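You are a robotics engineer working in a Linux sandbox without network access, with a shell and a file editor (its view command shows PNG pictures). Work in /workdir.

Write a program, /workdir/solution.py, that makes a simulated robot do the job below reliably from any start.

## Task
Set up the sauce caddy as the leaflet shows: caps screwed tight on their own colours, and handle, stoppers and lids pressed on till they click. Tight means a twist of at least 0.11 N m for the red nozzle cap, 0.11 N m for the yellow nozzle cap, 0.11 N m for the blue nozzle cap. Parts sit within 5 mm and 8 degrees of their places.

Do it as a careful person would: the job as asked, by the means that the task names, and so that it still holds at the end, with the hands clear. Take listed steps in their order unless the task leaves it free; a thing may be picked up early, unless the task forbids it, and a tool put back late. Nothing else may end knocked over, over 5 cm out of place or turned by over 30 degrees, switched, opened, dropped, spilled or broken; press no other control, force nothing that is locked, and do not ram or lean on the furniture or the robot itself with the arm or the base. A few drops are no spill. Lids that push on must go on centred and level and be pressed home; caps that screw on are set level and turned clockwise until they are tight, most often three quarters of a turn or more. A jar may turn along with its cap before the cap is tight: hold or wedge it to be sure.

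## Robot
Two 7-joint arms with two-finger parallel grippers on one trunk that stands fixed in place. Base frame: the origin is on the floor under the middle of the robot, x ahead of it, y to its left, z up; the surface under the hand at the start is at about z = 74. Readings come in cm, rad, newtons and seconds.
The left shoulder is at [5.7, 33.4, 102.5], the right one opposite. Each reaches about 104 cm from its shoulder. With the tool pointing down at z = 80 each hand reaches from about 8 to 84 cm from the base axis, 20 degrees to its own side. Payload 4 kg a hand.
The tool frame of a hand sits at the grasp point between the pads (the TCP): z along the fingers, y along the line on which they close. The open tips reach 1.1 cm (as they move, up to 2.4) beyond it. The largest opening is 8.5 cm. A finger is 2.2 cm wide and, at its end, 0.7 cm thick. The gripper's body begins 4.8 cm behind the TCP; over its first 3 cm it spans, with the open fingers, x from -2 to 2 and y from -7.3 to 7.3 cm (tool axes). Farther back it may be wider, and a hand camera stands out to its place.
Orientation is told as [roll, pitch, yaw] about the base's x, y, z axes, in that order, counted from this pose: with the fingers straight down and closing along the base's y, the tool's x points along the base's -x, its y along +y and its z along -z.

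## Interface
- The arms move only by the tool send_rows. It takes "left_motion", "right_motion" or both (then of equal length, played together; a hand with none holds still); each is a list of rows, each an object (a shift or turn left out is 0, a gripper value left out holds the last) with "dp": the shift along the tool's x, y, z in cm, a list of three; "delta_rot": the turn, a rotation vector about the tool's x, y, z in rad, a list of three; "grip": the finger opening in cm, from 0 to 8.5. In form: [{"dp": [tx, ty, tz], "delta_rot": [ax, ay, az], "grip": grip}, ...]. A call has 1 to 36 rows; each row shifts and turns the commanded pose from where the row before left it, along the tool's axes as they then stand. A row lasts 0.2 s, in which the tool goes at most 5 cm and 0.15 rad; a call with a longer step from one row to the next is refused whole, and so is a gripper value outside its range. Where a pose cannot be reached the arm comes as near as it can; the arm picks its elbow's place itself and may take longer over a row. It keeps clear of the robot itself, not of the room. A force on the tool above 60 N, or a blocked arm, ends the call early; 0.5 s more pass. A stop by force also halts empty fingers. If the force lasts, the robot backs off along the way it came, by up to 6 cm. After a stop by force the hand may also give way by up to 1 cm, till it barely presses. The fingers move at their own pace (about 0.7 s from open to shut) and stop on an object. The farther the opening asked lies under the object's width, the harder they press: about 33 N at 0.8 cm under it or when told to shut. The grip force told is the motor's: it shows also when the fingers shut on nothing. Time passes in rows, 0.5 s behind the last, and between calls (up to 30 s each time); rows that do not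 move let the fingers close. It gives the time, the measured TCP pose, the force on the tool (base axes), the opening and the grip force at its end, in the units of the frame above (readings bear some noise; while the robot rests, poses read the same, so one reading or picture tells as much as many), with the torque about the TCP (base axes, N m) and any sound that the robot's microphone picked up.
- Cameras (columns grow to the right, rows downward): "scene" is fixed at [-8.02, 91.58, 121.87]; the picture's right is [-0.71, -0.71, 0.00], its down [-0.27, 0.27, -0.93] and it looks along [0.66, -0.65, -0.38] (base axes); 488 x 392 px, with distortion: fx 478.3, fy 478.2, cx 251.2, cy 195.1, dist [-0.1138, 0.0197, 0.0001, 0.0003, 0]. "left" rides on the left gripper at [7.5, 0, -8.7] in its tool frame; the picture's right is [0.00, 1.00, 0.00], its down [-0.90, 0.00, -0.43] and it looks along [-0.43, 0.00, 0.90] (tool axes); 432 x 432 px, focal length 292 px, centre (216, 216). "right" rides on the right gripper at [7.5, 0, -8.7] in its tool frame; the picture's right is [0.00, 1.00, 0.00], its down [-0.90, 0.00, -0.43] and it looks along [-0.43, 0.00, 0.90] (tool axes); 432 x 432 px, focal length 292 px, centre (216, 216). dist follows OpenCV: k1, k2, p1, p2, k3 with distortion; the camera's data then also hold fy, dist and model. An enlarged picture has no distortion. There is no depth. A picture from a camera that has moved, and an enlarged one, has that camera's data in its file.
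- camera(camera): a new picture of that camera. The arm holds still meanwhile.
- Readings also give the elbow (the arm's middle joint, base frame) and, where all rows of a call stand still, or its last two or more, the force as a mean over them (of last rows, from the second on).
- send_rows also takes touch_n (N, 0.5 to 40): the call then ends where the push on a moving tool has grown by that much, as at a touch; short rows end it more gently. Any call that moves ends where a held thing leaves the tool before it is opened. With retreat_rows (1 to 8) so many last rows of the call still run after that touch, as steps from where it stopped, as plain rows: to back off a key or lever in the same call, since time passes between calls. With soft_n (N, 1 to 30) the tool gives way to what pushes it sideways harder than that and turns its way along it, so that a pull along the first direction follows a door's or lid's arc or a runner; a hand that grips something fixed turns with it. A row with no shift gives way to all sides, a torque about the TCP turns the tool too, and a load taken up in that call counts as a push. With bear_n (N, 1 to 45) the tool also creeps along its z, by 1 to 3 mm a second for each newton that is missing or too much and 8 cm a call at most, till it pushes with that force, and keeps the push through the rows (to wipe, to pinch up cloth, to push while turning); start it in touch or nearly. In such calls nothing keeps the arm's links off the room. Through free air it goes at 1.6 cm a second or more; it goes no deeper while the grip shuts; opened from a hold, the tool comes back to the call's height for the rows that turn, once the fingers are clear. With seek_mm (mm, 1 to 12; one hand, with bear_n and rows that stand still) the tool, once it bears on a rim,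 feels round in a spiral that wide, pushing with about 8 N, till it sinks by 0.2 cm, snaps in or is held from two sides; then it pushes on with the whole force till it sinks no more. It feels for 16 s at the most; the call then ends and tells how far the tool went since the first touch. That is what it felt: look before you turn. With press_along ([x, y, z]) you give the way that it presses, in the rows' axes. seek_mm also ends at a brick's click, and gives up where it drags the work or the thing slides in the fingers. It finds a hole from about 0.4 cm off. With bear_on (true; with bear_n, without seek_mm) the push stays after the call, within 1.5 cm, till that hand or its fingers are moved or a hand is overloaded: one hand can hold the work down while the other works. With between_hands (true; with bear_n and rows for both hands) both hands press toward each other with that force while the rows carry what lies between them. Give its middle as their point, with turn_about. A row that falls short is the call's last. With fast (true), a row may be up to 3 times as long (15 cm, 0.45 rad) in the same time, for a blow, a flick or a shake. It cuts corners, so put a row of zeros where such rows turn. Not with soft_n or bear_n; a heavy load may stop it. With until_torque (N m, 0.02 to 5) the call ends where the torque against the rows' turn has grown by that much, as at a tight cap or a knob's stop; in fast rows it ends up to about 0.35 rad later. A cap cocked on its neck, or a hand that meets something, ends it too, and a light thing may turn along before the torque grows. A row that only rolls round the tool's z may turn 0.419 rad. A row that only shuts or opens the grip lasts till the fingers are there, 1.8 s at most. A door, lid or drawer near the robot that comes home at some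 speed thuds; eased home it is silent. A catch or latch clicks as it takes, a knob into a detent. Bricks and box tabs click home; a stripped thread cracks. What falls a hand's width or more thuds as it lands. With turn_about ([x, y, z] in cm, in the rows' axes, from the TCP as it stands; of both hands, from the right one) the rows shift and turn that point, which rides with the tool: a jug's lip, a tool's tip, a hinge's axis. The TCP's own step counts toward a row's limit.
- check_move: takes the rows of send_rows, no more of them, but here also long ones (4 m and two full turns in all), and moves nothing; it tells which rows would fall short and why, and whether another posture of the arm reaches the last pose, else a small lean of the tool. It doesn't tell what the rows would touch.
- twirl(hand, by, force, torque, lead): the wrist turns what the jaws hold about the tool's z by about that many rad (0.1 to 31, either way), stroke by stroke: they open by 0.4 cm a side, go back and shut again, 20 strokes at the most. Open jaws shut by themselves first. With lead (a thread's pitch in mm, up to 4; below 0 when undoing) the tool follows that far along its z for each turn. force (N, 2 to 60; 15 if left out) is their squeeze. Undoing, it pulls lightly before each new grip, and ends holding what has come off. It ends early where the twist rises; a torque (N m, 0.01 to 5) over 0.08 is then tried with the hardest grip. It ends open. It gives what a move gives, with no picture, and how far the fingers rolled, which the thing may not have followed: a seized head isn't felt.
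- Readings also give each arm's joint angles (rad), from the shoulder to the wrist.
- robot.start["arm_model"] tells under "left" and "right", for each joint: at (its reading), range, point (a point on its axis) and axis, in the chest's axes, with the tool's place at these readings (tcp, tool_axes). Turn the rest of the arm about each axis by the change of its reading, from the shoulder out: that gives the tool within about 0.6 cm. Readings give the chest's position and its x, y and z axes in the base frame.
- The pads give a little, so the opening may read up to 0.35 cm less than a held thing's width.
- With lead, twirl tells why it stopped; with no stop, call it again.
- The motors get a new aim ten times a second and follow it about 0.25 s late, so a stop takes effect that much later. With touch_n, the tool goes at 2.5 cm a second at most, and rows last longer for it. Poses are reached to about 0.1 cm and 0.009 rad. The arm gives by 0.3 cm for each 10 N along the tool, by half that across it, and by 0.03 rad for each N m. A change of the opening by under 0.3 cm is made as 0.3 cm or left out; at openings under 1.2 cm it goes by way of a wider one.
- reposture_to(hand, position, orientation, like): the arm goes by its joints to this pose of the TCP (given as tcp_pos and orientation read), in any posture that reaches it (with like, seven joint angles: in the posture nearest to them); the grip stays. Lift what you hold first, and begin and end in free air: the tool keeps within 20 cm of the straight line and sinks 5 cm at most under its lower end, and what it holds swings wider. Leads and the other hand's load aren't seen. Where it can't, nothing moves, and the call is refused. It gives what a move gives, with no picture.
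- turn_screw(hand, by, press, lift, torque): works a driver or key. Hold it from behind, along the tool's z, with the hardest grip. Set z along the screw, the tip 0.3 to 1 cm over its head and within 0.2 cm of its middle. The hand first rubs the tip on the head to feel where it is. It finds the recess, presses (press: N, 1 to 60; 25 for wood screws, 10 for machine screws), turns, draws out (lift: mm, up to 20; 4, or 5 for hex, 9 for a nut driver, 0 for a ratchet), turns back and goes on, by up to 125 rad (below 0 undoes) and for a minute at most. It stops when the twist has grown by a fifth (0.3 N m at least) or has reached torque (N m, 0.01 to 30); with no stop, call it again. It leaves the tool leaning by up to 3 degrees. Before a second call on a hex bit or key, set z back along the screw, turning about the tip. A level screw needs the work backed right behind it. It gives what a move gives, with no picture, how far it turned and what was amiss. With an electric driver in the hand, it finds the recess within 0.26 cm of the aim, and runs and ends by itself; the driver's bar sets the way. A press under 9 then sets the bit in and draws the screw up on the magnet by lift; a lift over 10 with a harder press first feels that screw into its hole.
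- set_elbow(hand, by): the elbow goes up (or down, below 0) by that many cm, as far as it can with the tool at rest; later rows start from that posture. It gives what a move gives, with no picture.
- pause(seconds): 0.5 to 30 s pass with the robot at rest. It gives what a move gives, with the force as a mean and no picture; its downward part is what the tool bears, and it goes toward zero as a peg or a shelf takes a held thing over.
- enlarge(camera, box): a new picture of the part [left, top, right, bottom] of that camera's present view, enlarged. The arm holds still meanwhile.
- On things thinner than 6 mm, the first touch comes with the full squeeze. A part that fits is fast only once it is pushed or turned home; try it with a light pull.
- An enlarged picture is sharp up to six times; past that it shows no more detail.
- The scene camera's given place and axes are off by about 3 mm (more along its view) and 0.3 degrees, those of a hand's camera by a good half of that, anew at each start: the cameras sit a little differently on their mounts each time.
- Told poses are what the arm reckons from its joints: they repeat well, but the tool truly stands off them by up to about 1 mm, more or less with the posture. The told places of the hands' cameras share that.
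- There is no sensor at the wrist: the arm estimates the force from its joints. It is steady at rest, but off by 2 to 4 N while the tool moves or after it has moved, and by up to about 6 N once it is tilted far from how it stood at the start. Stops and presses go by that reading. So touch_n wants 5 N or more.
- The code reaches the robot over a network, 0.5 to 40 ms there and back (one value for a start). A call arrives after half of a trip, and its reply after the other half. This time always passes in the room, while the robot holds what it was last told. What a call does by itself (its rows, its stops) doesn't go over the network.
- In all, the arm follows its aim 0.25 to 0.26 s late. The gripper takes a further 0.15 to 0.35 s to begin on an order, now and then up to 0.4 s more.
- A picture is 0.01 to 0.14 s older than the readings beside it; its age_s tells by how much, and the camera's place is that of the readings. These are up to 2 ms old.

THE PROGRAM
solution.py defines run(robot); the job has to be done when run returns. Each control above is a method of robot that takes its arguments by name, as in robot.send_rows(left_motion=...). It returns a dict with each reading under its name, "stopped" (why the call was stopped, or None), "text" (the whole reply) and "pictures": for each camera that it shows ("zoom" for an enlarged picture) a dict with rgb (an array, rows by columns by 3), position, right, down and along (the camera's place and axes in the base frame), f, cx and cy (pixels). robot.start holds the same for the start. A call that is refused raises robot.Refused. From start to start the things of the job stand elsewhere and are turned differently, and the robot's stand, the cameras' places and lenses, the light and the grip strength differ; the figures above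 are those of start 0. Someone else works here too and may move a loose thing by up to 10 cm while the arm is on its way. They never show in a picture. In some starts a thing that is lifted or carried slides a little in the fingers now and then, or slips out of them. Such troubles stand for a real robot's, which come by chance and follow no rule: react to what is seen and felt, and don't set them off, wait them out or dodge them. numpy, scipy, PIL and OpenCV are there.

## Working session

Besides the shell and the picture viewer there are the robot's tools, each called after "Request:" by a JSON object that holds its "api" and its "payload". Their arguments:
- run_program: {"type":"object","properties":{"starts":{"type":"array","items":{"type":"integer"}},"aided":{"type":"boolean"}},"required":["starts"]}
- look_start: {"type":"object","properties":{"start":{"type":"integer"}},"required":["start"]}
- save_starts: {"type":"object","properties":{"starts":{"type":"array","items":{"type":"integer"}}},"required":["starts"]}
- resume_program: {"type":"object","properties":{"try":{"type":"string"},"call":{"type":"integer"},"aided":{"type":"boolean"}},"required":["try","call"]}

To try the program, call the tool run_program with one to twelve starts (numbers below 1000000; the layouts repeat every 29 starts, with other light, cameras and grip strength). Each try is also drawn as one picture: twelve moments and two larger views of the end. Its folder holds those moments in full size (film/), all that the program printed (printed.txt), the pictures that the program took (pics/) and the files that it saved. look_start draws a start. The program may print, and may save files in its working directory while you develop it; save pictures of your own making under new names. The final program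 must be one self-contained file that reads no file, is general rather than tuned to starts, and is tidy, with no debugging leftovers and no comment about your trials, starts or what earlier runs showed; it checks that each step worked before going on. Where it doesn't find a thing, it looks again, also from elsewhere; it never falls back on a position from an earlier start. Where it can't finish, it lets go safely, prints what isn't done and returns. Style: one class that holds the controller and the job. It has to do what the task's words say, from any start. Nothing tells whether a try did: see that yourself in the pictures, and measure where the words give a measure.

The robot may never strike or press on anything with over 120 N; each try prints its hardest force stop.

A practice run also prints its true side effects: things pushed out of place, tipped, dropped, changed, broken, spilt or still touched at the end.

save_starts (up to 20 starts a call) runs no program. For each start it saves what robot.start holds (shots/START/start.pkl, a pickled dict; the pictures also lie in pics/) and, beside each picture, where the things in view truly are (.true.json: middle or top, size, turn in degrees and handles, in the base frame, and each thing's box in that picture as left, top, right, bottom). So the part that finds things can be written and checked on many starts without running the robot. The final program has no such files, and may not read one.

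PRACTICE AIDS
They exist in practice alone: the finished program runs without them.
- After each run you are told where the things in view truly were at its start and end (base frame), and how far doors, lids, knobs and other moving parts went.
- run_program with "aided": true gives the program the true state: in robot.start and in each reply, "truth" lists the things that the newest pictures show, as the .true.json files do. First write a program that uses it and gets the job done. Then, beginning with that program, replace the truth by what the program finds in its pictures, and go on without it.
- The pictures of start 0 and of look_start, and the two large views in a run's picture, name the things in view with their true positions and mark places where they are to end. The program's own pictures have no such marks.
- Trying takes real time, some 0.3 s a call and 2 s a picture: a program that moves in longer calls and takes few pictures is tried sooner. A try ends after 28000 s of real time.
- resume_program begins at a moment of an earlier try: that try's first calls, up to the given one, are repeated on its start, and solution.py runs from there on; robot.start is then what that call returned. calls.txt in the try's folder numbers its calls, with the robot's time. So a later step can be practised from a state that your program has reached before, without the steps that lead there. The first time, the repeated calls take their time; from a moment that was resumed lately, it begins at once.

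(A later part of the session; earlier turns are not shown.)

```bash
cd /workdir/dev && cat kin.py head.py arm.py; cat parts.py | head -5; cat build.py
```

```text
# ---------------------------------------------------------------- the arms

def shoulder(hand):
    return np.array([6, 33 * SIDE[hand], 102.5])


def wrist_of(T):
    return T[:3, 3] - WRIST * T[:3, 2]


def backed(T, by):
    return T @ pose(-Z * by)


def posture(hand, T, flare=0.3):
    """The joint angles for the tool's pose with the elbow up and a little out; None if it is out of reach."""
    side, tool, span = SIDE[hand], T[:3, 2], wrist_of(T) - shoulder(hand)
    length = norm(span)
    if not 28 < length < REACH + 0.01:
        return None
    ahead = span / length
    left = unit(np.cross(Z, ahead))
    rise = np.arccos((UPPER_ARM ** 2 + length ** 2 - FOREARM ** 2) / (2 * UPPER_ARM * length))
    upper = ahead * np.cos(rise) + (np.cross(ahead, left) * np.cos(flare) + side * left * np.sin(flare)) * np.sin(rise)
    fore = unit(span - UPPER_ARM * upper)
    first, second, third = unit(np.cross([Z, upper, fore], [upper, fore, tool]))
    return np.array([-side * np.arctan2(upper[1], upper[0]), angle(Z, upper, first), side * angle(first, second, upper),
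                     angle(upper, fore, second), side * angle(second, third, fore), angle(fore, tool, third),
                     side * angle(third, -T[:3, 1], tool)])


def strain(hand, T):
    """A cost that grows as the pose comes near the arm's limits."""
    joints, wrist = posture(hand, T), wrist_of(T)
    if joints is None:
        return np.inf
    length = norm(wrist - shoulder(hand))
    near = np.array([(length - 70) / 3, (38 - length) / 7, (abs(joints[4]) - 2.1) / 0.6, (joints[5] - 1.65) / 0.3,
                     (0.7 - joints[5]) / 0.4, (abs(joints[6]) - 2.0) / 0.65, (36 - np.hypot(*wrist[:2])) / 10,
                     (-SIDE[hand] * wrist[1] - 10) / 20])
    return np.inf if near.max() > 1 else (np.maximum(near, 0) ** 2).sum()


def within_reach(hand, T):
    """The pose, leant about the TCP as far as the arm's length calls for."""
    out = T[:3, 3] - shoulder(hand)
    widest = np.arccos(np.clip((out @ out + WRIST ** 2 - REACH ** 2) / (2 * WRIST * norm(out)), -1, 1))
    lean = swing(T[:3, 2], unit(out))
    return nudged(T, np.r_[0, 0, 0, unit(lean) * max(norm(lean) - widest, 0)])


def twisting(a, b, twist):
    """The way from a to b that tips the tool directly and rolls it about its own axis by the twist."""
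    tip = swing(a[:3, 2], b[:3, 2])
    return [pose(a[:3, 3] + (b[:3, 3] - a[:3, 3]) * t, turn(tip * t) @ a[:3, :3] @ turn(Z * twist * t))
            for t in np.linspace(0, 1, int(2 * (abs(twist) + norm(tip))) + 2)]


def twists(a, b):
    """The short and the long way of rolling the tool from a to b."""
    twist = angle(turn(swing(a[:3, 2], b[:3, 2])) @ a[:3, 0], b[:3, 0], b[:3, 2])
    return twist, twist - np.copysign(2 * np.pi, twist)


def grasp(part, hold, tilt):
    """The tool's pose in the part's frame. A positive tilt lifts the camera."""
    width, low, bite = hold
    past = bite * abs(np.sin(tilt))
    if is_round(part) and abs(tilt) > 0.6:
        past = min(past, width / 2 - 0.2 - 1.1 * abs(np.cos(tilt)))
    tips = pose((-np.sign(tilt) * past, 0, low + 1.1 * abs(np.sin(tilt))), turn(Y * tilt) * (-1, 1, -1))
    return upright((0, 0, 0), 0 if is_round(part) else np.pi / 2) @ backed(tips, tip_reach(width))


def grasps(part):
    """The part's grasps in which only the pads touch it, each with its width, its tilt and a cost."""
    for tilt, (rank, hold) in product(TILTS if is_round(part) else TILTS[:9], enumerate(part.holds)):
        tool, balls = grasp(part, hold, tilt), gripper(round(hold[0] + 0.6, 1)).balls
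        if (distance(part.shape, inverse(tool), balls[:, :3]) - balls[:, 3]).min() > 0.05:
            yield Record(tool=tool, width=hold[0], tilt=tilt, cost=0.3 * rank + 0.7 * (tilt != 0),
                         lever=abs(hold[1] + 1.1 - part.shape.middle[2]) * is_round(part))


def spins(round_=True):
    """The turns about its own z that leave a round or a flat part the same."""
    count = 36 if round_ else 2
    return [upright((0, 0, 0), i * 2 * np.pi / count) for i in range(count)]


def spun_like(part, T, model):
    """The one of the part's equal poses at T that is turned most like the model."""
    local = inverse(T) @ model
    yaw = np.arctan2(local[1, 0] - local[0, 1], local[0, 0] + local[1, 1])
    return T @ upright((0, 0, 0), yaw if is_round(part) else np.round(yaw / np.pi) * np.pi)


def squeezed(part, T):
    """The part's pose in the tool's frame once the pads have centred it and lie flat on it."""
    axes = T[:3, :3]
    if is_round(part):
        change = turn(swing(axes[:, 2], unit(axes[:, 2] * (1, 0, 1))))
    else:
        change = turn(swing(axes[:, 0], Y * np.sign(axes[1, 0])))
    pivot = T[:3, 3] - axes[:, 2] * (axes[:, 2] @ T[:3, 3])
    return pose(pivot * (1, 0, 1) + change @ (T[:3, 3] - pivot), change @ axes)


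class SauceCaddy:
    """Finds the caddy's parts with the hand cameras and puts them together."""

    def __init__(self, robot):
        self.robot, self.state = robot, dict(robot.start)
        self.mount_error = {hand: np.zeros(6) for hand in SIDE}
        self.held, self.parked = dict.fromkeys(SIDE), dict.fromkeys(SIDE, False)
        self.random, self.whim, self.snaps = np.random.default_rng(0), 0.0, 0
        self.white = None
        self.board = thing("board", slab(2 * BOARD_SIZE[0], 2 * BOARD_SIZE[1], BOARD - TABLE, "white"))
        self.leaflet = thing("leaflet", slab(0.3, 42, 30, "white"))
        self.tray = thing("tray", tray_shape())
        self.kit = leaflet_steps(self.tray)
        self.parts = [part for step in vars(self.kit).values() for part in step]
        self.fixtures, self.partner = [], []

    def opening(self, hand):
        return float(np.clip(self.state[f"{hand}_gripper_width"], 0, 8.5))

    def solid_of(self, hand):
        return gripper(round(self.opening(hand), 1)).whole, self.tcp(hand)

    def known(self, *excluded):
        return [item for item in (self.leaflet, self.tray, *self.parts)
                if item.T is not None and not any(item is other for other in excluded)]

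    def others(self, *excluded):
        return [(item.shape, item.T) for item in self.known(*excluded)]

    def stack(self, item):
        """The item with all that is mounted on it."""
        return [item] + [each for part in self.parts if part.mounted and part.base is item for each in self.stack(part)]

    def root(self, item):
        """The bottle or jar that the item is mounted on, or else the item itself."""
        return self.root(item.base) if item.mounted and item.base is not self.tray else item

    def update(self, item, T):
        """Notes the item's new pose. What is mounted on it goes along."""
        for each in self.stack(item)[1:]:
            each.T = T @ inverse(item.T) @ each.T
        item.T = T

    # ------------------------------------------------------------ moving

    def tcp(self, hand):
        axes = Rotation.from_euler("xyz", self.state[f"{hand}_orientation"]).as_matrix() * (-1, 1, -1)
        return pose(self.state[f"{hand}_tcp_pos"], axes)

    def call(self, control, **arguments):
        """Runs one of the robot's controls and keeps track of the readings and of what the hands hold."""
        reply = getattr(self.robot, control)(**arguments)
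        self.state.update(reply)
        self.snaps += "snap" in reply["text"]
        for hand, load in self.held.items():
            if load:
                self.update(load.part, self.tcp(hand) @ load.local)
                if self.opening(hand) < load.width * 0.5 or f"({hand} hand): the held thing left" in reply["text"]:
                    self.held[hand] = None
                    raise RuntimeError(f"the {load.part.name} slipped out of the hand")
        return reply

    def send(self, hand, moves, **options):
        """Plays the rows and returns the reason if they were stopped."""
        for first in range(0, len(moves), 36):
            reply = self.call("send_rows", **{f"{hand}_motion": moves[first:first + 36]}, **options)
            if "out of reach" in reply["text"]:
                raise RuntimeError(f"the {hand} arm fell short of a pose")
            if reply["stopped"]:
                return reply["stopped"]
        return None

    def reachable(self, hand, path):
        kept = path[:-1][::len(path) // 30 + 1] + path[-1:]
        return "every row is in reach" in self.robot.check_move(**{f"{hand}_motion": rows(kept)})["text"]

    def glide(self, hand, *poses, pace=4.0, **options):
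        """Moves straight through the poses, at this pace in cm a row. Returns the reason if it was stopped."""
        path = [self.tcp(hand)] + [within_reach(hand, T) for T in steps([self.tcp(hand), *poses], pace, 0.035 * pace)[1:]]
        path = steps(path, 4.9, 0.148)
        if not self.reachable(hand, path):
            raise RuntimeError(f"a pose is out of the {hand} arm's reach")
        return self.send(hand, rows(path) + [{}], **options)

    def align(self, hand, T):
        """Corrects the last bit of the way to a pose close by."""
        for _ in range(3):
            error = offset(T, self.tcp(hand))
            if norm(error[:3]) < 0.08 and norm(error[3:]) < 0.012:
                break
            if self.send(hand, rows(steps([self.tcp(hand), T], 1, 0.05)) + [{}]):
                raise RuntimeError(f"the {hand} hand met something")

    def grip(self, hand, opening):
        self.send(hand, [{"grip": float(np.clip(opening, 0, 8.5))}])

    def body(self, hand, opening, part=None, local=None):
        """Balls in the tool's frame that cover the hand and the part, if any, that it holds in the local pose."""
        balls = [gripper(round(min(opening, 8.5), 1)).balls]
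        for each in self.stack(part) if part else []:
            balls.append(np.pad(apply(local @ inverse(part.T) @ each.T, each.skin), ((0, 0), (0, 1))))
        return np.vstack(balls)

    def gaps(self, balls, T, *excluded):
        """The room between the balls and the table, the board and each other thing near them."""
        points, radii = apply(T, balls[:, :3]), balls[:, 3]
        found = [(points[:, 2] - radii).min() - TABLE, 3.0]
        for i, (shape, place) in enumerate([(self.board.shape, self.board.T), *self.fixtures, *self.partner,
                                            *self.others(*excluded)]):
            if place is not None:
                corners = apply(place, shape.corners)
                near = ((points > corners.min(0) - 3) & (points < corners.max(0) + 3)).all(1)
                if near.any():
                    found.append((distance(shape, place, points[near]) - radii[near]).min())
                    found[1] = found.pop() if i == 0 else found[1]
        return np.array(found)

    def room(self, hand):
        """A function that tells the least room round the hand and its load at a pose."""
        load = self.held[hand]
        balls = self.body(hand, self.opening(hand), *((load.part, load.local) if load else ()))
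        carried, other = self.stack(load.part) if load else [], self.solid_of(OTHER[hand])
        return balls, lambda T: min(*self.gaps(balls, T, *carried), *distance(*other, apply(T, balls[:, :3])) - balls[:, 3])

    def routes(self, hand, goal):
        """The ways to the goal that keep clear of things: straight if it is near, else up, across and down."""
        start, (balls, room) = self.tcp(hand), self.room(hand)
        first, last = (min(room(T), 1.2) - 0.15 for T in (start, goal))

        def clear(poses, needed):
            return all(room(within_reach(hand, T)) > needed for T in steps(poses, 1.5, 0.1))

        def above(T, extra):
            lowest = (apply(T, balls[:, :3])[:, 2] - balls[:, 3]).min()
            return within_reach(hand, raised(T, max(CRUISE + extra - lowest, 0)))

        step = offset(goal, start)
        if norm(step[:2]) < 8 and norm(step[3:]) < 0.8 and clear([start, goal], min(first, last)):
            yield [start, goal]
        joints = posture(hand, goal)
        roll = 0 if joints is None else SIDE[hand] * (joints[6] - self.state[f"{hand}_joint angles"][6])
        for way in (0, 1):
            for extra, detour in ((0, 0), (5, 0), (0, 14), (11, 0), (8, 24)):
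                a, b = above(start, extra), above(goal, extra)
                across = twisting(a, b, sorted(twists(a, b), key=lambda twist: abs(twist - roll))[way])
                across = steps(across, 5, 0.3)
                for t, T in zip(np.linspace(0, np.pi, len(across)), across):
                    T[:2, 3] += unit((HUB * (1, SIDE[hand], 1) - T[:3, 3])[:2]) * detour * np.sin(t)
                if clear(across, 1.0) and clear([start, a], first) and clear([b, goal], last):
                    yield [start, *across, goal]

    def travel(self, hand, goal, opening=None):
        """Brings the hand to the goal through free air, with the other arm out of the way."""
        if opening is not None and abs(opening - self.opening(hand)) > 0.3:
            self.grip(hand, opening)
        if not self.follow(hand, goal):
            self.reposture(hand, goal)
            if not self.follow(hand, goal):
                raise RuntimeError(f"the {hand} hand finds no way to its goal")
        joints, now = posture(hand, goal), self.state[f"{hand}_joint angles"]
        if joints is not None and np.cos(joints[1]) > np.cos(now[1]) + 0.07:
            self.call("set_elbow", hand=hand, by=UPPER_ARM * (np.cos(joints[1]) - np.cos(now[1])))

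    def follow(self, hand, goal):
        """Takes the first route that the arm can follow. Tells whether there was one."""
        for route in self.routes(hand, goal):
            path = steps([route[0]] + [within_reach(hand, T) for T in steps(route, 4.5, 0.135)[1:]], 4.9, 0.148)
            if self.reachable(hand, path):
                self.parked[hand] = False
                if self.send(hand, rows(path) + [{}]):
                    raise RuntimeError(f"the {hand} hand met something on its way")
                return True
        return False

    def reposture(self, hand, like):
        """Goes to free air and there takes up a posture that suits the given pose."""
        hub = HUB * (1, SIDE[hand], 1)
        if not self.follow(hand, pose(hub, self.tcp(hand)[:3, :3])):
            self.follow(hand, within_reach(hand, raised(self.tcp(hand), hub[2] - self.tcp(hand)[2, 3])))
        self.assume(hand, pose(hub, like[:3, :3]))

    def assume(self, hand, T):
        joints = posture(hand, T)
        self.call("reposture_to", hand=hand, position=T[:3, 3].tolist(), **{} if joints is None else {"like": joints.tolist()},
                  orientation=Rotation.from_matrix(T[:3, :3] * (-1, 1, -1)).as_euler("xyz").tolist())

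    def park(self, hand):
        if not self.parked[hand]:
            rest = downward((30, 54 * SIDE[hand], 108), 1.6 * SIDE[hand])
            self.travel(hand, rest)
            if np.abs(posture(hand, rest) - self.state[f"{hand}_joint angles"]).max() > 0.4:
                self.assume(hand, rest)
            self.parked[hand] = True

    def use(self, hand):
        """Gets the other arm out of the way, unless it holds something."""
        if not self.held[OTHER[hand]]:
            self.park(OTHER[hand])


# ---------------------------------------------------------------- the job's things

def thing(name, shape, holds=(), base=None, seat=(0, 0, 0), yaw=0.0, entry=4.0):
import sys,os
D='/workdir/dev/'
def source(): return ''.join(open(D+f).read() for f in ('core.py','parts.py','kin.py','head.py','arm.py','see.py','plan.py','job.py') if os.path.exists(D+f))
if __name__=='__main__':
    s=source(); open(D+'built.py','w').write(s)
    if len(sys.argv)>1: open('/workdir/solution.py','w').write(s+(open(D+sys.argv[1]).read() if sys.argv[1]!='final' else ''))
    print(len(s.split('\n')),'lines')
```

```bash
cd /workdir/dev && cat see.py
```

```text
    # ------------------------------------------------------------ seeing

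    def view_of(self, hand, picture):
        u, _, vt = np.linalg.svd(np.c_[picture["right"], picture["down"], picture["along"]])
        told = pose(picture["position"], u @ vt)
        return Record(hand=hand, told=told, T=told @ nudged(np.eye(4), self.mount_error[hand]), f=picture["f"],
                      centre=np.array([picture["cx"], picture["cy"]]) - 0.5, size=picture["rgb"].shape[1::-1],
                      hands=[(gripper(round(self.opening(hand), 1)), told @ inverse(MOUNT)), self.solid_of(OTHER[hand])],
                      image=(picture["rgb"] / self.white).astype(np.float32))

    def look(self, hand):
        picture = self.robot.camera(camera=hand)["pictures"][hand]
        self.white = white_of(picture["rgb"])
        return self.view_of(hand, picture)

    def clearest(self, item, T, views, count):
        """The views that show the most of the item, were it at T."""
        points, others = apply(T, item.skin[::len(item.skin) // 40 + 1]), self.others(*self.stack(item))
        shares = [in_sight(view, points, others).mean() for view in views]
        worth = [share * view.f / norm(view.T[:3, 3] - T[:3, 3]) for share, view in zip(shares, views)]
        return [views[i] for i in np.argsort(worth)[::-1][:count] if shares[i] > 0.25]

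    def edges(self, item, T, views, reach):
        """The edges that the views show of the item and of what is fixed on it, were it at T."""
        pieces = [(item.shape, T)] + [(each.shape, T @ inverse(item.T) @ each.T) for each in self.stack(item)[1:]]
        others = self.others(*self.stack(item))
        return [find_edges(view, *pieces[i], reach, others + pieces[:i] + pieces[i + 1:])
                for view in views for i in range(1 if item is self.tray else len(pieces))]

    def fit(self, item, T, views, doubt, reaches, frame=None):
        """Moves the pose T till the item's outline lies on the pictures' edges.

        The doubt holds the likely error of T along and about the frame's axes.
        """
        frame = pose(apply(T, item.shape.middle)) if frame is None else frame
        local, change, stiffness = inverse(frame) @ T, np.zeros(6), np.asarray(doubt, float) ** -2
        for reach in reaches:
            matrix, pull = np.diag(stiffness), -stiffness * change
            for edges in self.edges(item, T, views, reach):
                slope = slopes(edges, frame)
                matrix, pull = matrix + slope.T * edges.weight @ slope, pull + slope.T * edges.weight @ edges.shift
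            change = change + np.linalg.solve(matrix, pull)
            T = frame @ nudged(np.eye(4), change) @ local
        return T

    def match(self, item, T, views):
        """The share of the item's visible outline that the pictures confirm at T; nan if too little is in sight."""
        found = self.edges(item, T, views, 0.2)
        say = sum(edges.say.sum() for edges in found)
        return sum(edges.say @ edges.confirmed for edges in found) / say if say > 6 else np.nan

    def calibrate(self, views):
        """Adjusts the cameras' mounts together with the poses of the things found."""
        items = self.known(self.leaflet)
        near = [self.clearest(item, item.T, views, 8) for item in items]
        for reach in (0.4, 0.3, 0.2, 0.2):
            stiffness = np.concatenate([(0.2, 0.2, 0.2, 0.005, 0.005, 0.005)] * 2
                                       + [rest_doubt(item.T, 1) for item in items]) ** -2
            matrix, pull = np.diag(stiffness), np.zeros(len(stiffness))
            pull[:12] = -stiffness[:12] * np.concatenate(list(self.mount_error.values()))
            for i, item in enumerate(items):
                for view in near[i]:
                    edges = find_edges(view, item.shape, item.T, reach, self.others(item))
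                    slope = np.c_[-slopes(edges, view.T), slopes(edges, pose(middle_of(item)))]
                    at = np.r_[np.arange(6) + 6 * list(SIDE).index(view.hand), np.arange(6) + 6 * i + 12]
                    matrix[np.ix_(at, at)] += slope.T * edges.weight @ slope
                    pull[at] += slope.T * edges.weight @ edges.shift
            changes = np.linalg.solve(matrix, pull).reshape(-1, 6)
            for hand, change in zip(SIDE, changes):
                self.mount_error[hand] = self.mount_error[hand] + change
            for view in views:
                view.T = view.told @ nudged(np.eye(4), self.mount_error[view.hand])
            for item, change in zip(items, changes[2:]):
                frame = pose(middle_of(item))
                item.T = self.settled(item, nudged(frame, change) @ inverse(frame) @ item.T)

    # ------------------------------------------------------------ finding

    def beyond_board(self, point):
        return -10 if self.board.T is None else (np.abs(apply(inverse(self.board.T), point)[:2]) - BOARD_SIZE).max()

    def settled(self, item, T):
        """The pose near T in which the item would be at rest on the board or the table."""
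        shape, axes, middle = item.shape, T[:3, :3], apply(T, item.shape.middle)
        sides = [Z, -Z, unit(axes[2] * (1, 1, 0))] if is_round(item) else [Z, X, -X]
        levelling = min((swing(axes @ side, Z) for side in sides), key=norm)
        beyond = self.beyond_board(middle)
        leaning = norm(levelling) > (0.12 if -1 < beyond < shape.bound and axes[2, 2] > 0.8 else 0.3)
        if not leaning:
            axes = turn(levelling) @ axes
        if is_round(item):
            axes = turn(Z * np.arctan2(axes[1, 2], axes[0, 2])) @ turn(Y * tilt_of(axes))
        return resting(shape, axes, *middle[:2], TABLE if beyond > (-1 if leaning else 0.4) else BOARD)

    def evidence(self, item, view):
        """Which pixels look like the item, and which ones no other thing accounts for."""
        colours, image = set(item.shape.colours) - {"white"}, view.image
        if "steel" in colours:
            grey = cv2.GaussianBlur(image.mean(2), None, 1)
            like = ramp(np.hypot(*np.gradient(grey)), 0.008, 0.03) * likeness(image, "steel")
        else:
            like = np.max([likeness(image, colour) for colour in colours], axis=0)
        alike = [(other.shape, other.T) for other in self.known(*self.stack(item)) if other is self.leaflet
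                 or {"steel", "black", "brown"} & colours or colours & set(other.shape.colours)]
        free = np.ones(like.shape, np.float32)
        for shape, T in alike + view.hands:
            for piece in shape.pieces:
                corners = apply(T, piece)
                corners = corners[(corners - view.T[:3, 3]) @ view.T[:3, 2] > 1]
                if len(corners) > 2:
                    cv2.fillConvexPoly(free, cv2.convexHull(project(view, corners).astype(np.int32)), 0)
        free = cv2.erode(free, np.ones((5, 5)))
        size = 0.2 * np.median(np.ptp(item.shape.corners, axis=0)) * view.f / (view.T[2, 3] - BOARD)
        return cv2.GaussianBlur(like.astype(np.float32) * free, None, size) * free, free

    def likely_spots(self, views, maps, height, count):
        """The points at this height where the views agree best that there is something."""
        grid = np.stack(np.meshgrid(np.arange(10, 105, 0.5), np.arange(-80, 85, 0.5), height), -1)[:, :, 0]
        total, seen = np.zeros((2, *grid.shape[:2]))
        for view, (like, free) in zip(views, maps):
            at = project(view, grid).astype(np.float32)
            total += cv2.remap(like, at, None, cv2.INTER_LINEAR)
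            seen += cv2.remap(free, at, None, cv2.INTER_LINEAR)
        score = total / (seen + 0.7)
        if self.board.T is not None:
            local = apply(inverse(self.board.T), grid)[..., :2]
            score *= ((local > WORK_AREA[0]) & (local < WORK_AREA[1])).all(-1)
        peaks = (score == cv2.dilate(score, np.ones((9, 9)))) & (score > max(0.2 * score.max(), 0.02))
        return grid[peaks][np.argsort(-score[peaks])[:count]]

    def edge_lean(self, item, spot):
        """How the item would stand, were it at this spot and half on the board's edge; nothing if it is not near."""
        if not is_round(item) or item.shape.bound < 2 or not -1 < self.beyond_board(spot) < item.shape.bound:
            return []
        outward = unit(np.array([self.beyond_board(spot + way) - self.beyond_board(spot - way) for way in (X, Y, Z)]))
        return [turn(0.29 * np.cross(Z, outward))]

    def attitudes(self, item):
        """The ways in which the item may rest, in groups, the usual one first."""
        facing = np.eye(3) if self.board.T is None else self.board.T[:3, :3]
        yield [facing @ turn(Z * yaw) for yaw in ([0] if is_round(item) else np.linspace(-0.45, 0.45, 9))]
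        if item.holds:
            yield [turn(Z * yaw) @ turn(Y * np.pi / 2) for yaw in np.arange(20) * np.pi / 10]
            yield [turn(Y * np.pi)] if is_round(item) else [turn(Z * yaw) for yaw in np.arange(20) * np.pi / 20]

    def right_way_round(self, item, T, views):
        """The pose of a stopper, turned over if the dark hole shows at the end that should be shut."""
        ends, darkness = apply(T, [(0, 0, 0), 2 * item.shape.middle]), [0.0, 0.0]
        flank = apply(T, item.shape.middle)
        for view, (i, end) in product(views, enumerate(ends)):
            eye = view.T[:3, 3]
            points = np.array([end + 0.15 * Z, flank + 0.8 * unit(np.cross(np.cross(T[:3, 2], eye - flank), T[:3, 2]))])
            facing = unit(end - flank) @ unit(eye - end)
            if facing > 0.2 and in_sight(view, points, self.others(item)).all():
                face, side = sample(view.image, project(view, points)[None]).max(2)[0]
                darkness[i] += facing * (0.6 - min(face / max(side, 0.01), 1.2))
        frame = pose(flank, T[:3, :3])
        return T if darkness[0] >= darkness[1] else frame @ pose(axes=turn(Y * np.pi)) @ inverse(frame) @ T

    def seek(self, item, views, least=0.55):
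        """Searches the views for the item, wherever and however it lies. Returns its pose or None."""
        shape, others, found = item.shape, self.others(*self.stack(item)), [(least, None)]
        maps, grain = [self.evidence(item, view) for view in views], max(shape.bound / 5, 1)
        shifts = box(*[np.arange(-2, 2.1, 0.4) * grain] * 2, (0,))
        for rank, group in enumerate(self.attitudes(item)):
            guesses, height = [], apply(resting(shape, group[0], 0, 0, BOARD - 0.3), shape.middle)[2]
            for spot in self.likely_spots(views, maps, height, 8 if is_dull(item) else 4):
                near = self.clearest(item, resting(shape, group[0], *spot[:2], BOARD), views, 4)
                for axes in group + self.edge_lean(item, spot) * (rank == 0) if len(near) > 1 else []:
                    T = self.settled(item, resting(shape, axes, *spot[:2], BOARD))
                    totals, counts = zip(*(rough_match(view, shape, T, shifts, others) for view in near))
                    scores = sum(totals) / (sum(counts) + 15)
                    guesses.append((scores.max(), nudged(T, np.r_[shifts[scores.argmax()], 0, 0, 0]), near))
            for _, T, near in sorted(guesses, key=lambda guess: -guess[0])[:4]:
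                T = self.fit(item, T, near, (1, 1, 0.3, 0.1, 0.1, 0.2), (0.8 * grain, 0.6 * grain, 0.5, 0.3))
                near = self.clearest(item, T, views, 6)
                for reaches in ((0.4, 0.3), (0.2, 0.2)):
                    T = self.settled(item, T)
                    T = self.fit(item, T, near, rest_doubt(T, 1), reaches)
                T = self.settled(item, T)
                if all(distance(other, place, apply(T, item.skin)).min() > -0.5 for other, place in others):
                    found.append((np.nan_to_num(self.match(item, T, near)) - 0.04 * rank, T))
            quality, T = max(found, key=lambda pair: pair[0])
            if quality > 0.6 + 0.45 / shape.bound:
                break
        item.quality = quality
        if T is not None and shape.bound < 2:
            T = self.settled(item, self.right_way_round(item, T, views))
        return T

    def find_board(self, views):
        T = raised(self.tray.T, TABLE - self.tray.T[2, 3])
        self.board.T = self.fit(self.board, T, views, (3, 3, 0.002, 0.0001, 0.0001, 0.05), (3, 2.5, 2, 1.5, 1, 0.6, 0.4))

    def find_leaflet(self, views):
        """Finds the leaflet behind the board by its drawing of the caddy from above."""
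        drawing, found = thing("drawing", slab(0.1, 10.1, 7, "teal")), []
        for x, y, yaw in product((17, 21, 25), np.arange(-30, 11, 4), (-0.12, 0.12)):
            T = self.board.T @ pose((x, y, 1.45), turn(Z * yaw) @ turn(Y * np.pi / 6))
            near = self.clearest(drawing, T, views, 4)
            T = self.fit(drawing, T, near, (3, 3, 0.05, 0.002, 0.002, 0.15), (3, 3, 2, 1.5, 1, 0.6, 0.4))
            found.append((np.nan_to_num(self.match(drawing, T, near)), T))
        self.leaflet.quality, T = max(found, key=lambda pair: pair[0])
        self.leaflet.T = T @ pose((0.1, 10.5, -0.9))

    def find_parts(self, views, least):
        """Seeks the parts that are missing, the large ones first."""
        for part in sorted(self.parts, key=lambda part: (is_dull(part), -part.shape.bound)):
            if part.T is None:
                part.T = self.seek(part, views, least)

    def view_over(self, hand, spot, bearing, height=105):
        """A view from above the spot, looking about that way."""
        self.use(hand)
        poses = [within_reach(hand, downward((*spot[:2], height), bearing + change))
                 for change in (0, 0.3, -0.3, 0.6, -0.6, 0.9, -0.9)]
        self.travel(hand, min(poses, key=lambda T: max(strain(hand, T), 1)), None if self.held[hand] else 8.5)
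        return self.look(hand)

    def overview(self, views, scatter):
        """Adds views of the whole board from many sides, starting where the tray is likely to be seen."""
        for hand, side in SIDE.items():
            for x, y, bearing in STATIONS + scatter * self.random.uniform(-1, 1, STATIONS.shape) * (5, 6, 0.5):
                middle = next(T for T in (self.board.T, self.tray.T, upright((55, 0, TABLE))) if T is not None)
                heading = np.arctan2(middle[1, 0], middle[0, 0])
                views.append(self.view_over(hand, apply(middle, (x, side * y, 0)), heading + side * bearing))
                if self.tray.T is None:
                    self.tray.T = self.seek(self.tray, views, 0.4)

    def survey(self):
        """Finds everything, looking again from elsewhere while something is missing."""
        views = [self.look(hand) for hand in SIDE]
        for scatter in (0, 1, 1.5):
            self.overview(views, scatter)
            self.tray.T = self.seek(self.tray, views, 0.4)
            if self.tray.T is None:
                continue
            self.calibrate(views)
            self.find_board(views)
            self.find_leaflet(views)
            for least in (0.55, 0.48):
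                self.find_parts(views, least)
                self.calibrate(views)
            self.find_board(views)
            if all(part.T is not None for part in self.parts):
                break
        if self.tray.T is None:
            raise RuntimeError("the tray is nowhere to be seen")
        self.fixtures = [(STAND, self.leaflet.T), (NEIGHBOURS, self.board.T)]
        self.fixtures += [(CLIPS[part.shape is HANDLE], part.T) for part in self.known(self.leaflet, self.tray)
                          if not is_round(part) and tilt_of(part.T) < 0.1]

    def best_fit(self, item, T, views, doubts, frame=None):
        """A fit close to T, or one farther off if that is clearly better, with its match."""
        close, far = (self.fit(item, T, views, doubt, reaches, frame) for doubt, reaches in zip(
            doubts, ((0.5, 0.35, 0.25, 0.2), (1.8, 1.4, 1, 0.7, 0.5, 0.3, 0.2))))
        fits = [(np.nan_to_num(self.match(item, fit, views), nan=0.5), fit) for fit in (close, far)]
        return fits[int(fits[1][0] > fits[0][0] + 0.08)]

    def refit(self, item, *views):
        """Corrects the pose of a thing, and of what it is fixed to, from close views. Tells whether it is there."""
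        item = self.root(item)
        for hand, load in self.held.items():
            if load and load.part is item:
                return self.refit_load(hand, *views)
        quality, T = self.best_fit(item, item.T, views, [rest_doubt(item.T, slack) for slack in (0.4, 2)])
        if quality > 0.4:
            self.update(item, T)
        return quality > 0.4

    def refit_load(self, hand, *views):
        """Corrects the pose of the part in the hand, which may have slid. Tells whether it is there."""
        load, tcp = self.held[hand], self.tcp(hand)
        quality, T = self.best_fit(load.part, tcp @ load.grasped, views, [(0.15, 0.04, 0.06, 0.005, 0.02, 0.005),
                                                                          (0.8, 0.1, 0.8, 0.02, 0.25, 0.02)], tcp)
        if quality > 0.4:
            load.local = inverse(tcp) @ T
            self.update(load.part, T)
        return quality > 0.4

    def look_round(self, item, hand):
        """Views of the item's last known place from three sides."""
        return [self.view_over(hand, middle_of(item) - turn(Z * bearing) @ X * 4, bearing, 103)
                for bearing in SIDE[hand] * np.array([0.4, 1.6, 2.8])]

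    def relocate(self, item, hand, views=()):
        """Looks for a thing that is not where it was, first round that place and then all over the board."""
        item = self.root(item)
        views = list(views) or (self.look_round(item, hand) if item.T is not None else [])
        if item.mounted:
            self.relocate(self.tray, hand, views)
            if self.refit(item, *views):
                return
        for scatter in (0, 1, None):
            T = self.seek(item, views, 0.5) if views else None
            if T is not None:
                self.update(item, T)
                item.mounted = False
                return
            if scatter is None or any(self.held.values()):
                raise RuntimeError(f"the {item.name} is nowhere to be seen")
            self.overview(views, scatter)
```

```bash
cd /workdir/dev && cat plan.py
```

```text
    # ------------------------------------------------------------ planning

    def hidden_share(self, tool, opening, points, others):
        """The share of the points that the hand's camera would not see from this pose."""
        view = Record(T=tool @ MOUNT, f=292, centre=216, size=432, hands=[(gripper(round(min(opening, 8.5), 1)), tool)])
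        return 1 - in_sight(view, points, others).mean()

    def crowding(self, balls, T, *excluded):
        gaps = self.gaps(balls, T, *excluded)
        return np.inf if gaps.min() < 0.1 else 3 * (np.maximum(1 - gaps[2:], 0) ** 2).sum()

    def cheapest(self, options, extra, limit):
        """The best of the options (cost, tool) once its extra cost is added, if it stays under the limit."""
        best = limit, None
        for cost, tool in sorted(options, key=lambda option: option[0]):
            if cost < best[0]:
                best = min(best, (cost + extra(tool), tool), key=lambda option: option[0])
        return best if best[1] is not None else (np.inf, None)

    def pose_cost(self, hand, tool, rise):
        """What the pose costs in strain and tilt, where the hand must be able to rise from it."""
        cost = strain(hand, tool)
        if cost < np.inf:
            cost = max(cost, strain(hand, raised(tool, rise)))
        return cost + 2 * np.arccos(np.clip(-tool[2, 2], -1, 1)) ** 2 + self.whim * self.random.random()

    def spare(self, part):
        """How much wider than the part the fingers open round it."""
        return 0.8 if part.mounted or distance(self.tray.shape, self.tray.T, [middle_of(part)])[0] < 2 else 1.7

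    def best_pick(self, hand, part, T, tools, opening, limit=np.inf):
        """The cost and the pose of the best of the tool's poses at which to take or press the part at T."""
        carried, options = self.stack(part), []
        balls, points = self.body(hand, opening), apply(T, part.skin[::len(part.skin) // 40 + 1])
        for tool in tools:
            lean = offset(within_reach(hand, raised(tool, 2.5)), tool) * (0, 0, 0, 1, 1, 1)
            lean *= not is_round(part) and opening > 0
            if norm(lean) < 0.25 and tool[2, 2] < 0.05:
                options.append((self.pose_cost(hand, nudged(tool, lean), 1) + 60 * lean @ lean, nudged(tool, lean)))

        def extra(tool):
            cost = self.crowding(balls, tool, *carried)
            if cost < np.inf:
                ready = self.standoff(hand, tool)
                cost += self.crowding(balls, ready, *carried)
                cost += 2 * self.hidden_share(ready, opening, points, self.others(*carried)) ** 2
            return cost

        return self.cheapest(options, extra, limit)

    def standoff(self, hand, tool):
        return within_reach(hand, backed(tool, STANDOFF))

    def best_place(self, hand, part, goal, local, width, limit=np.inf):
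        """The cost and the tool's pose for putting the part, held in the local pose, at the goal."""
        carried, rise = self.stack(part), rise_from(part, goal)
        balls, loaded = self.body(hand, width + 0.8), self.body(hand, width, part, local)
        tools = [goal @ spin @ inverse(local) for spin in spins(is_round(part))]

        def extra(tool):
            cost = self.crowding(balls, tool, *carried)
            if cost < np.inf:
                hover, ready = raised(tool, rise), self.ready_above(hand, tool, loaded, rise, carried)
                cost += np.inf if ready is None else 4 * norm(offset(ready, tool)[3:]) ** 2
                cost += self.crowding(balls, self.standoff(hand, tool), *carried)
                cost += 2 * self.hidden_share(hover, width, apply(hover @ local, top_of(part)), self.others(*carried)) ** 2
                if is_seat(goal):
                    others = self.others(part.base, *carried) + [(part.shape, hover @ local)]
                    cost += 2 * self.hidden_share(hover, width, apply(part.base.T, top_of(part.base)), others) ** 2
            return cost

        return self.cheapest([(self.pose_cost(hand, tool, rise), tool) for tool in tools], extra, limit)

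    def ready_above(self, hand, tool, balls, rise, carried):
        """The lowest pose over the tool's pose at which the hand and its load have good room all round."""
        for height in np.arange(rise + 1.3, 20, 1.5):
            ready = within_reach(hand, raised(tool, height))
            room = self.gaps(balls, ready, *carried).min()
            if not 0 < room < 1:
                return ready if room > 0 else None
        return None

    def moves(self, part, source, hands, limit):
        """The ways of taking the part at the source, as long as they cost less than limit()."""
        for way, hand in product(grasps(part), hands):
            cost = way.cost + 0.1 * self.parked[hand] + (way.lever * np.sin(tilt_of(source)) / 2.2) ** 2
            if cost + 2 * (tilt_of(source) - abs(way.tilt)) ** 2 < limit():
                tools = [source @ spin @ way.tool for spin in spins(is_round(part))]
                taking, tool = self.best_pick(hand, part, source, tools, way.width + self.spare(part), limit() - cost)
                if tool is not None:
                    yield Record(hand=hand, width=way.width, tilt=way.tilt, tool=tool, local=inverse(way.tool),
                                 cost=cost + taking)

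    def best_move(self, part, source, goals, limit=25.0, hands=SIDE):
        """The cheapest way of taking the part from the source to one of the goals in one grasp, or None."""
        best = None
        for move in self.moves(part, source, hands, lambda: limit):
            for goal in goals:
                if move.cost + 2 * (tilt_of(goal) - abs(move.tilt)) ** 2 < limit:
                    cost, _ = self.best_place(move.hand, part, goal, move.local, move.width, limit - move.cost)
                    if move.cost + cost < limit:
                        limit = move.cost + cost
                        best = Record(**{**vars(move), "goal": goal, "cost": limit})
        return best

    def meeting(self, hand, tilt):
        """Where a hand that has taken a part from the side holds it out to the other one."""
        spot = np.clip(self.board.T[0, 3] - 10, 44, 52), -6 * SIDE[hand], 97.5
        return pose(spot, turn(Z * SIDE[hand] * 1.75) @ turn(Y * np.pi / 2) * (-1, 1, -1)) @ upright((0, 0, 0), np.pi * (tilt < 0))

    def best_handover(self, part, seat, limit):
        """The cheapest way of taking the part from the side for the other hand to seat it, or None."""
        sideways = [move for move in self.moves(part, part.T, SIDE, lambda: limit) if abs(move.tilt) > 1.5]
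        for move in sorted(sideways, key=lambda move: move.cost + 2 * (move.tilt < 0)):
            offered, balls = self.meeting(move.hand, move.tilt), self.body(move.hand, move.width, part, move.local)
            if strain(move.hand, offered) < np.inf and self.gaps(balls, offered, part).min() > 1:
                self.partner = [(gripper(round(move.width, 1)).whole, offered)]
                onward = self.best_move(part, offered @ move.local, [seat], limit - move.cost, [OTHER[move.hand]])
                self.partner = []
                if onward:
                    return Record(**{**vars(move), "goal": None, "cost": move.cost + onward.cost})
        return None

    def best_press(self, part):
        """The hand and the pose in which its shut tips touch the middle of the part's top."""
        best, top = Record(cost=np.inf), part.T @ pose(Z * part.shape.corners[:, 2].max())
        for tilt, hand in product(TILTS[:7], SIDE):
            tool = pose(axes=turn(Y * tilt) * (-1, 1, -1)) @ pose((1.1 * np.sign(tilt), 0, -tip_reach(0)))
            cost, tool = self.best_pick(hand, part, part.T, [top @ spin @ tool for spin in spins()], 0, best.cost)
            if cost + 0.5 * self.parked[hand] + abs(tilt) < best.cost:
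                best = Record(hand=hand, tool=tool, cost=cost + 0.5 * self.parked[hand] + abs(tilt))
        if best.cost == np.inf:
            raise RuntimeError(f"no hand reaches the top of the {part.name}")
        return best

    def best_stroke(self, cap):
        """The hand, the first pose and the angle of the best clockwise stroke on a cap in the caddy."""
        best, hold = Record(cost=np.inf), cap.holds[0]
        for tilt, hand in product(TILTS[:7], SIDE):
            if 2 * tilt ** 2 < best.cost:
                balls, tools = self.body(hand, hold[0] + 0.8), [cap.T @ spin @ grasp(cap, hold, tilt) for spin in spins()]
                costs = [self.pose_cost(hand, tool, 1) for tool in tools]
                costs = [cost if cost > best.cost else cost + self.crowding(balls, tool, cap, cap.base)
                         for cost, tool in zip(costs, tools)]
                for first, count in product(range(len(tools)), (3, 5, 7, 10)):
                    cost = max(costs[first - i] for i in range(count + 1)) + 6 / count + 0.5 * self.parked[hand]
                    if cost < best.cost:
                        best = Record(hand=hand, tool=tools[first], arc=count * 2 * np.pi / len(tools), cost=cost)
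        if best.cost == np.inf:
            raise RuntimeError(f"there is no room to turn the {cap.name}")
        return best

    def free_spots(self, part):
        """Upright poses on the board with room round them, the handiest first."""
        spots = apply(self.board.T, box(np.arange(-12, 6, 2), np.arange(-36, 37, 3), (BOARD - TABLE,)))
        others = self.fixtures + self.others(*self.stack(part))
        room = np.min([distance(shape, T, spots + Z * z) for shape, T in others for z in (0.5, 6)], axis=0)
        worth = np.minimum(room, 9) - 0.15 * np.abs(spots[:, 1] - self.tray.T[1, 3] / 2) - 0.1 * np.abs(spots[:, 0] - 52)
        chosen = []
        for i in np.argsort(-worth):
            if room[i] > part.shape.corners[:, :2].max() + 2 and all(norm(spots[i] - other) > 7 for other in chosen):
                chosen.append(spots[i])
        return [pose(spot, self.board.T[:3, :3]) for spot in chosen]

    def next_move(self, part):
        """The move that seats the part, or one that readies it for that: by a handover or by way of a free spot."""
        seat, lying = part.base.T @ part.seat, tilt_of(part.T) > 1
        best = self.best_move(part, part.T, [seat], 9)
        limit = best.cost - 3 if best else 25
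        if limit > 2 and is_round(part):
            spots = self.free_spots(part)[:5]
            if lying and part.shape.bound > 3:
                best = self.best_handover(part, seat, limit) or best
                limit = min(limit, best.cost - 1) if best else limit
            elif lying:
                spots += [resting(part.shape, spin[:3, :3] @ turn(Y * np.pi / 2), *spot[:2, 3], BOARD)
                          for spot in spots[:2] for spin in spins()[::9]]
            for spot in spots:
                first = self.best_move(part, part.T, [spot], limit - 1)
                onward = first and self.best_move(part, spot, [seat], limit - first.cost)
                if onward:
                    best, limit = first, first.cost + onward.cost - 2
        if best is None:
            best = self.best_move(part, part.T, [seat])
        if best is None:
            raise RuntimeError(f"no grasp takes the {part.name} to its place")
        return best
```

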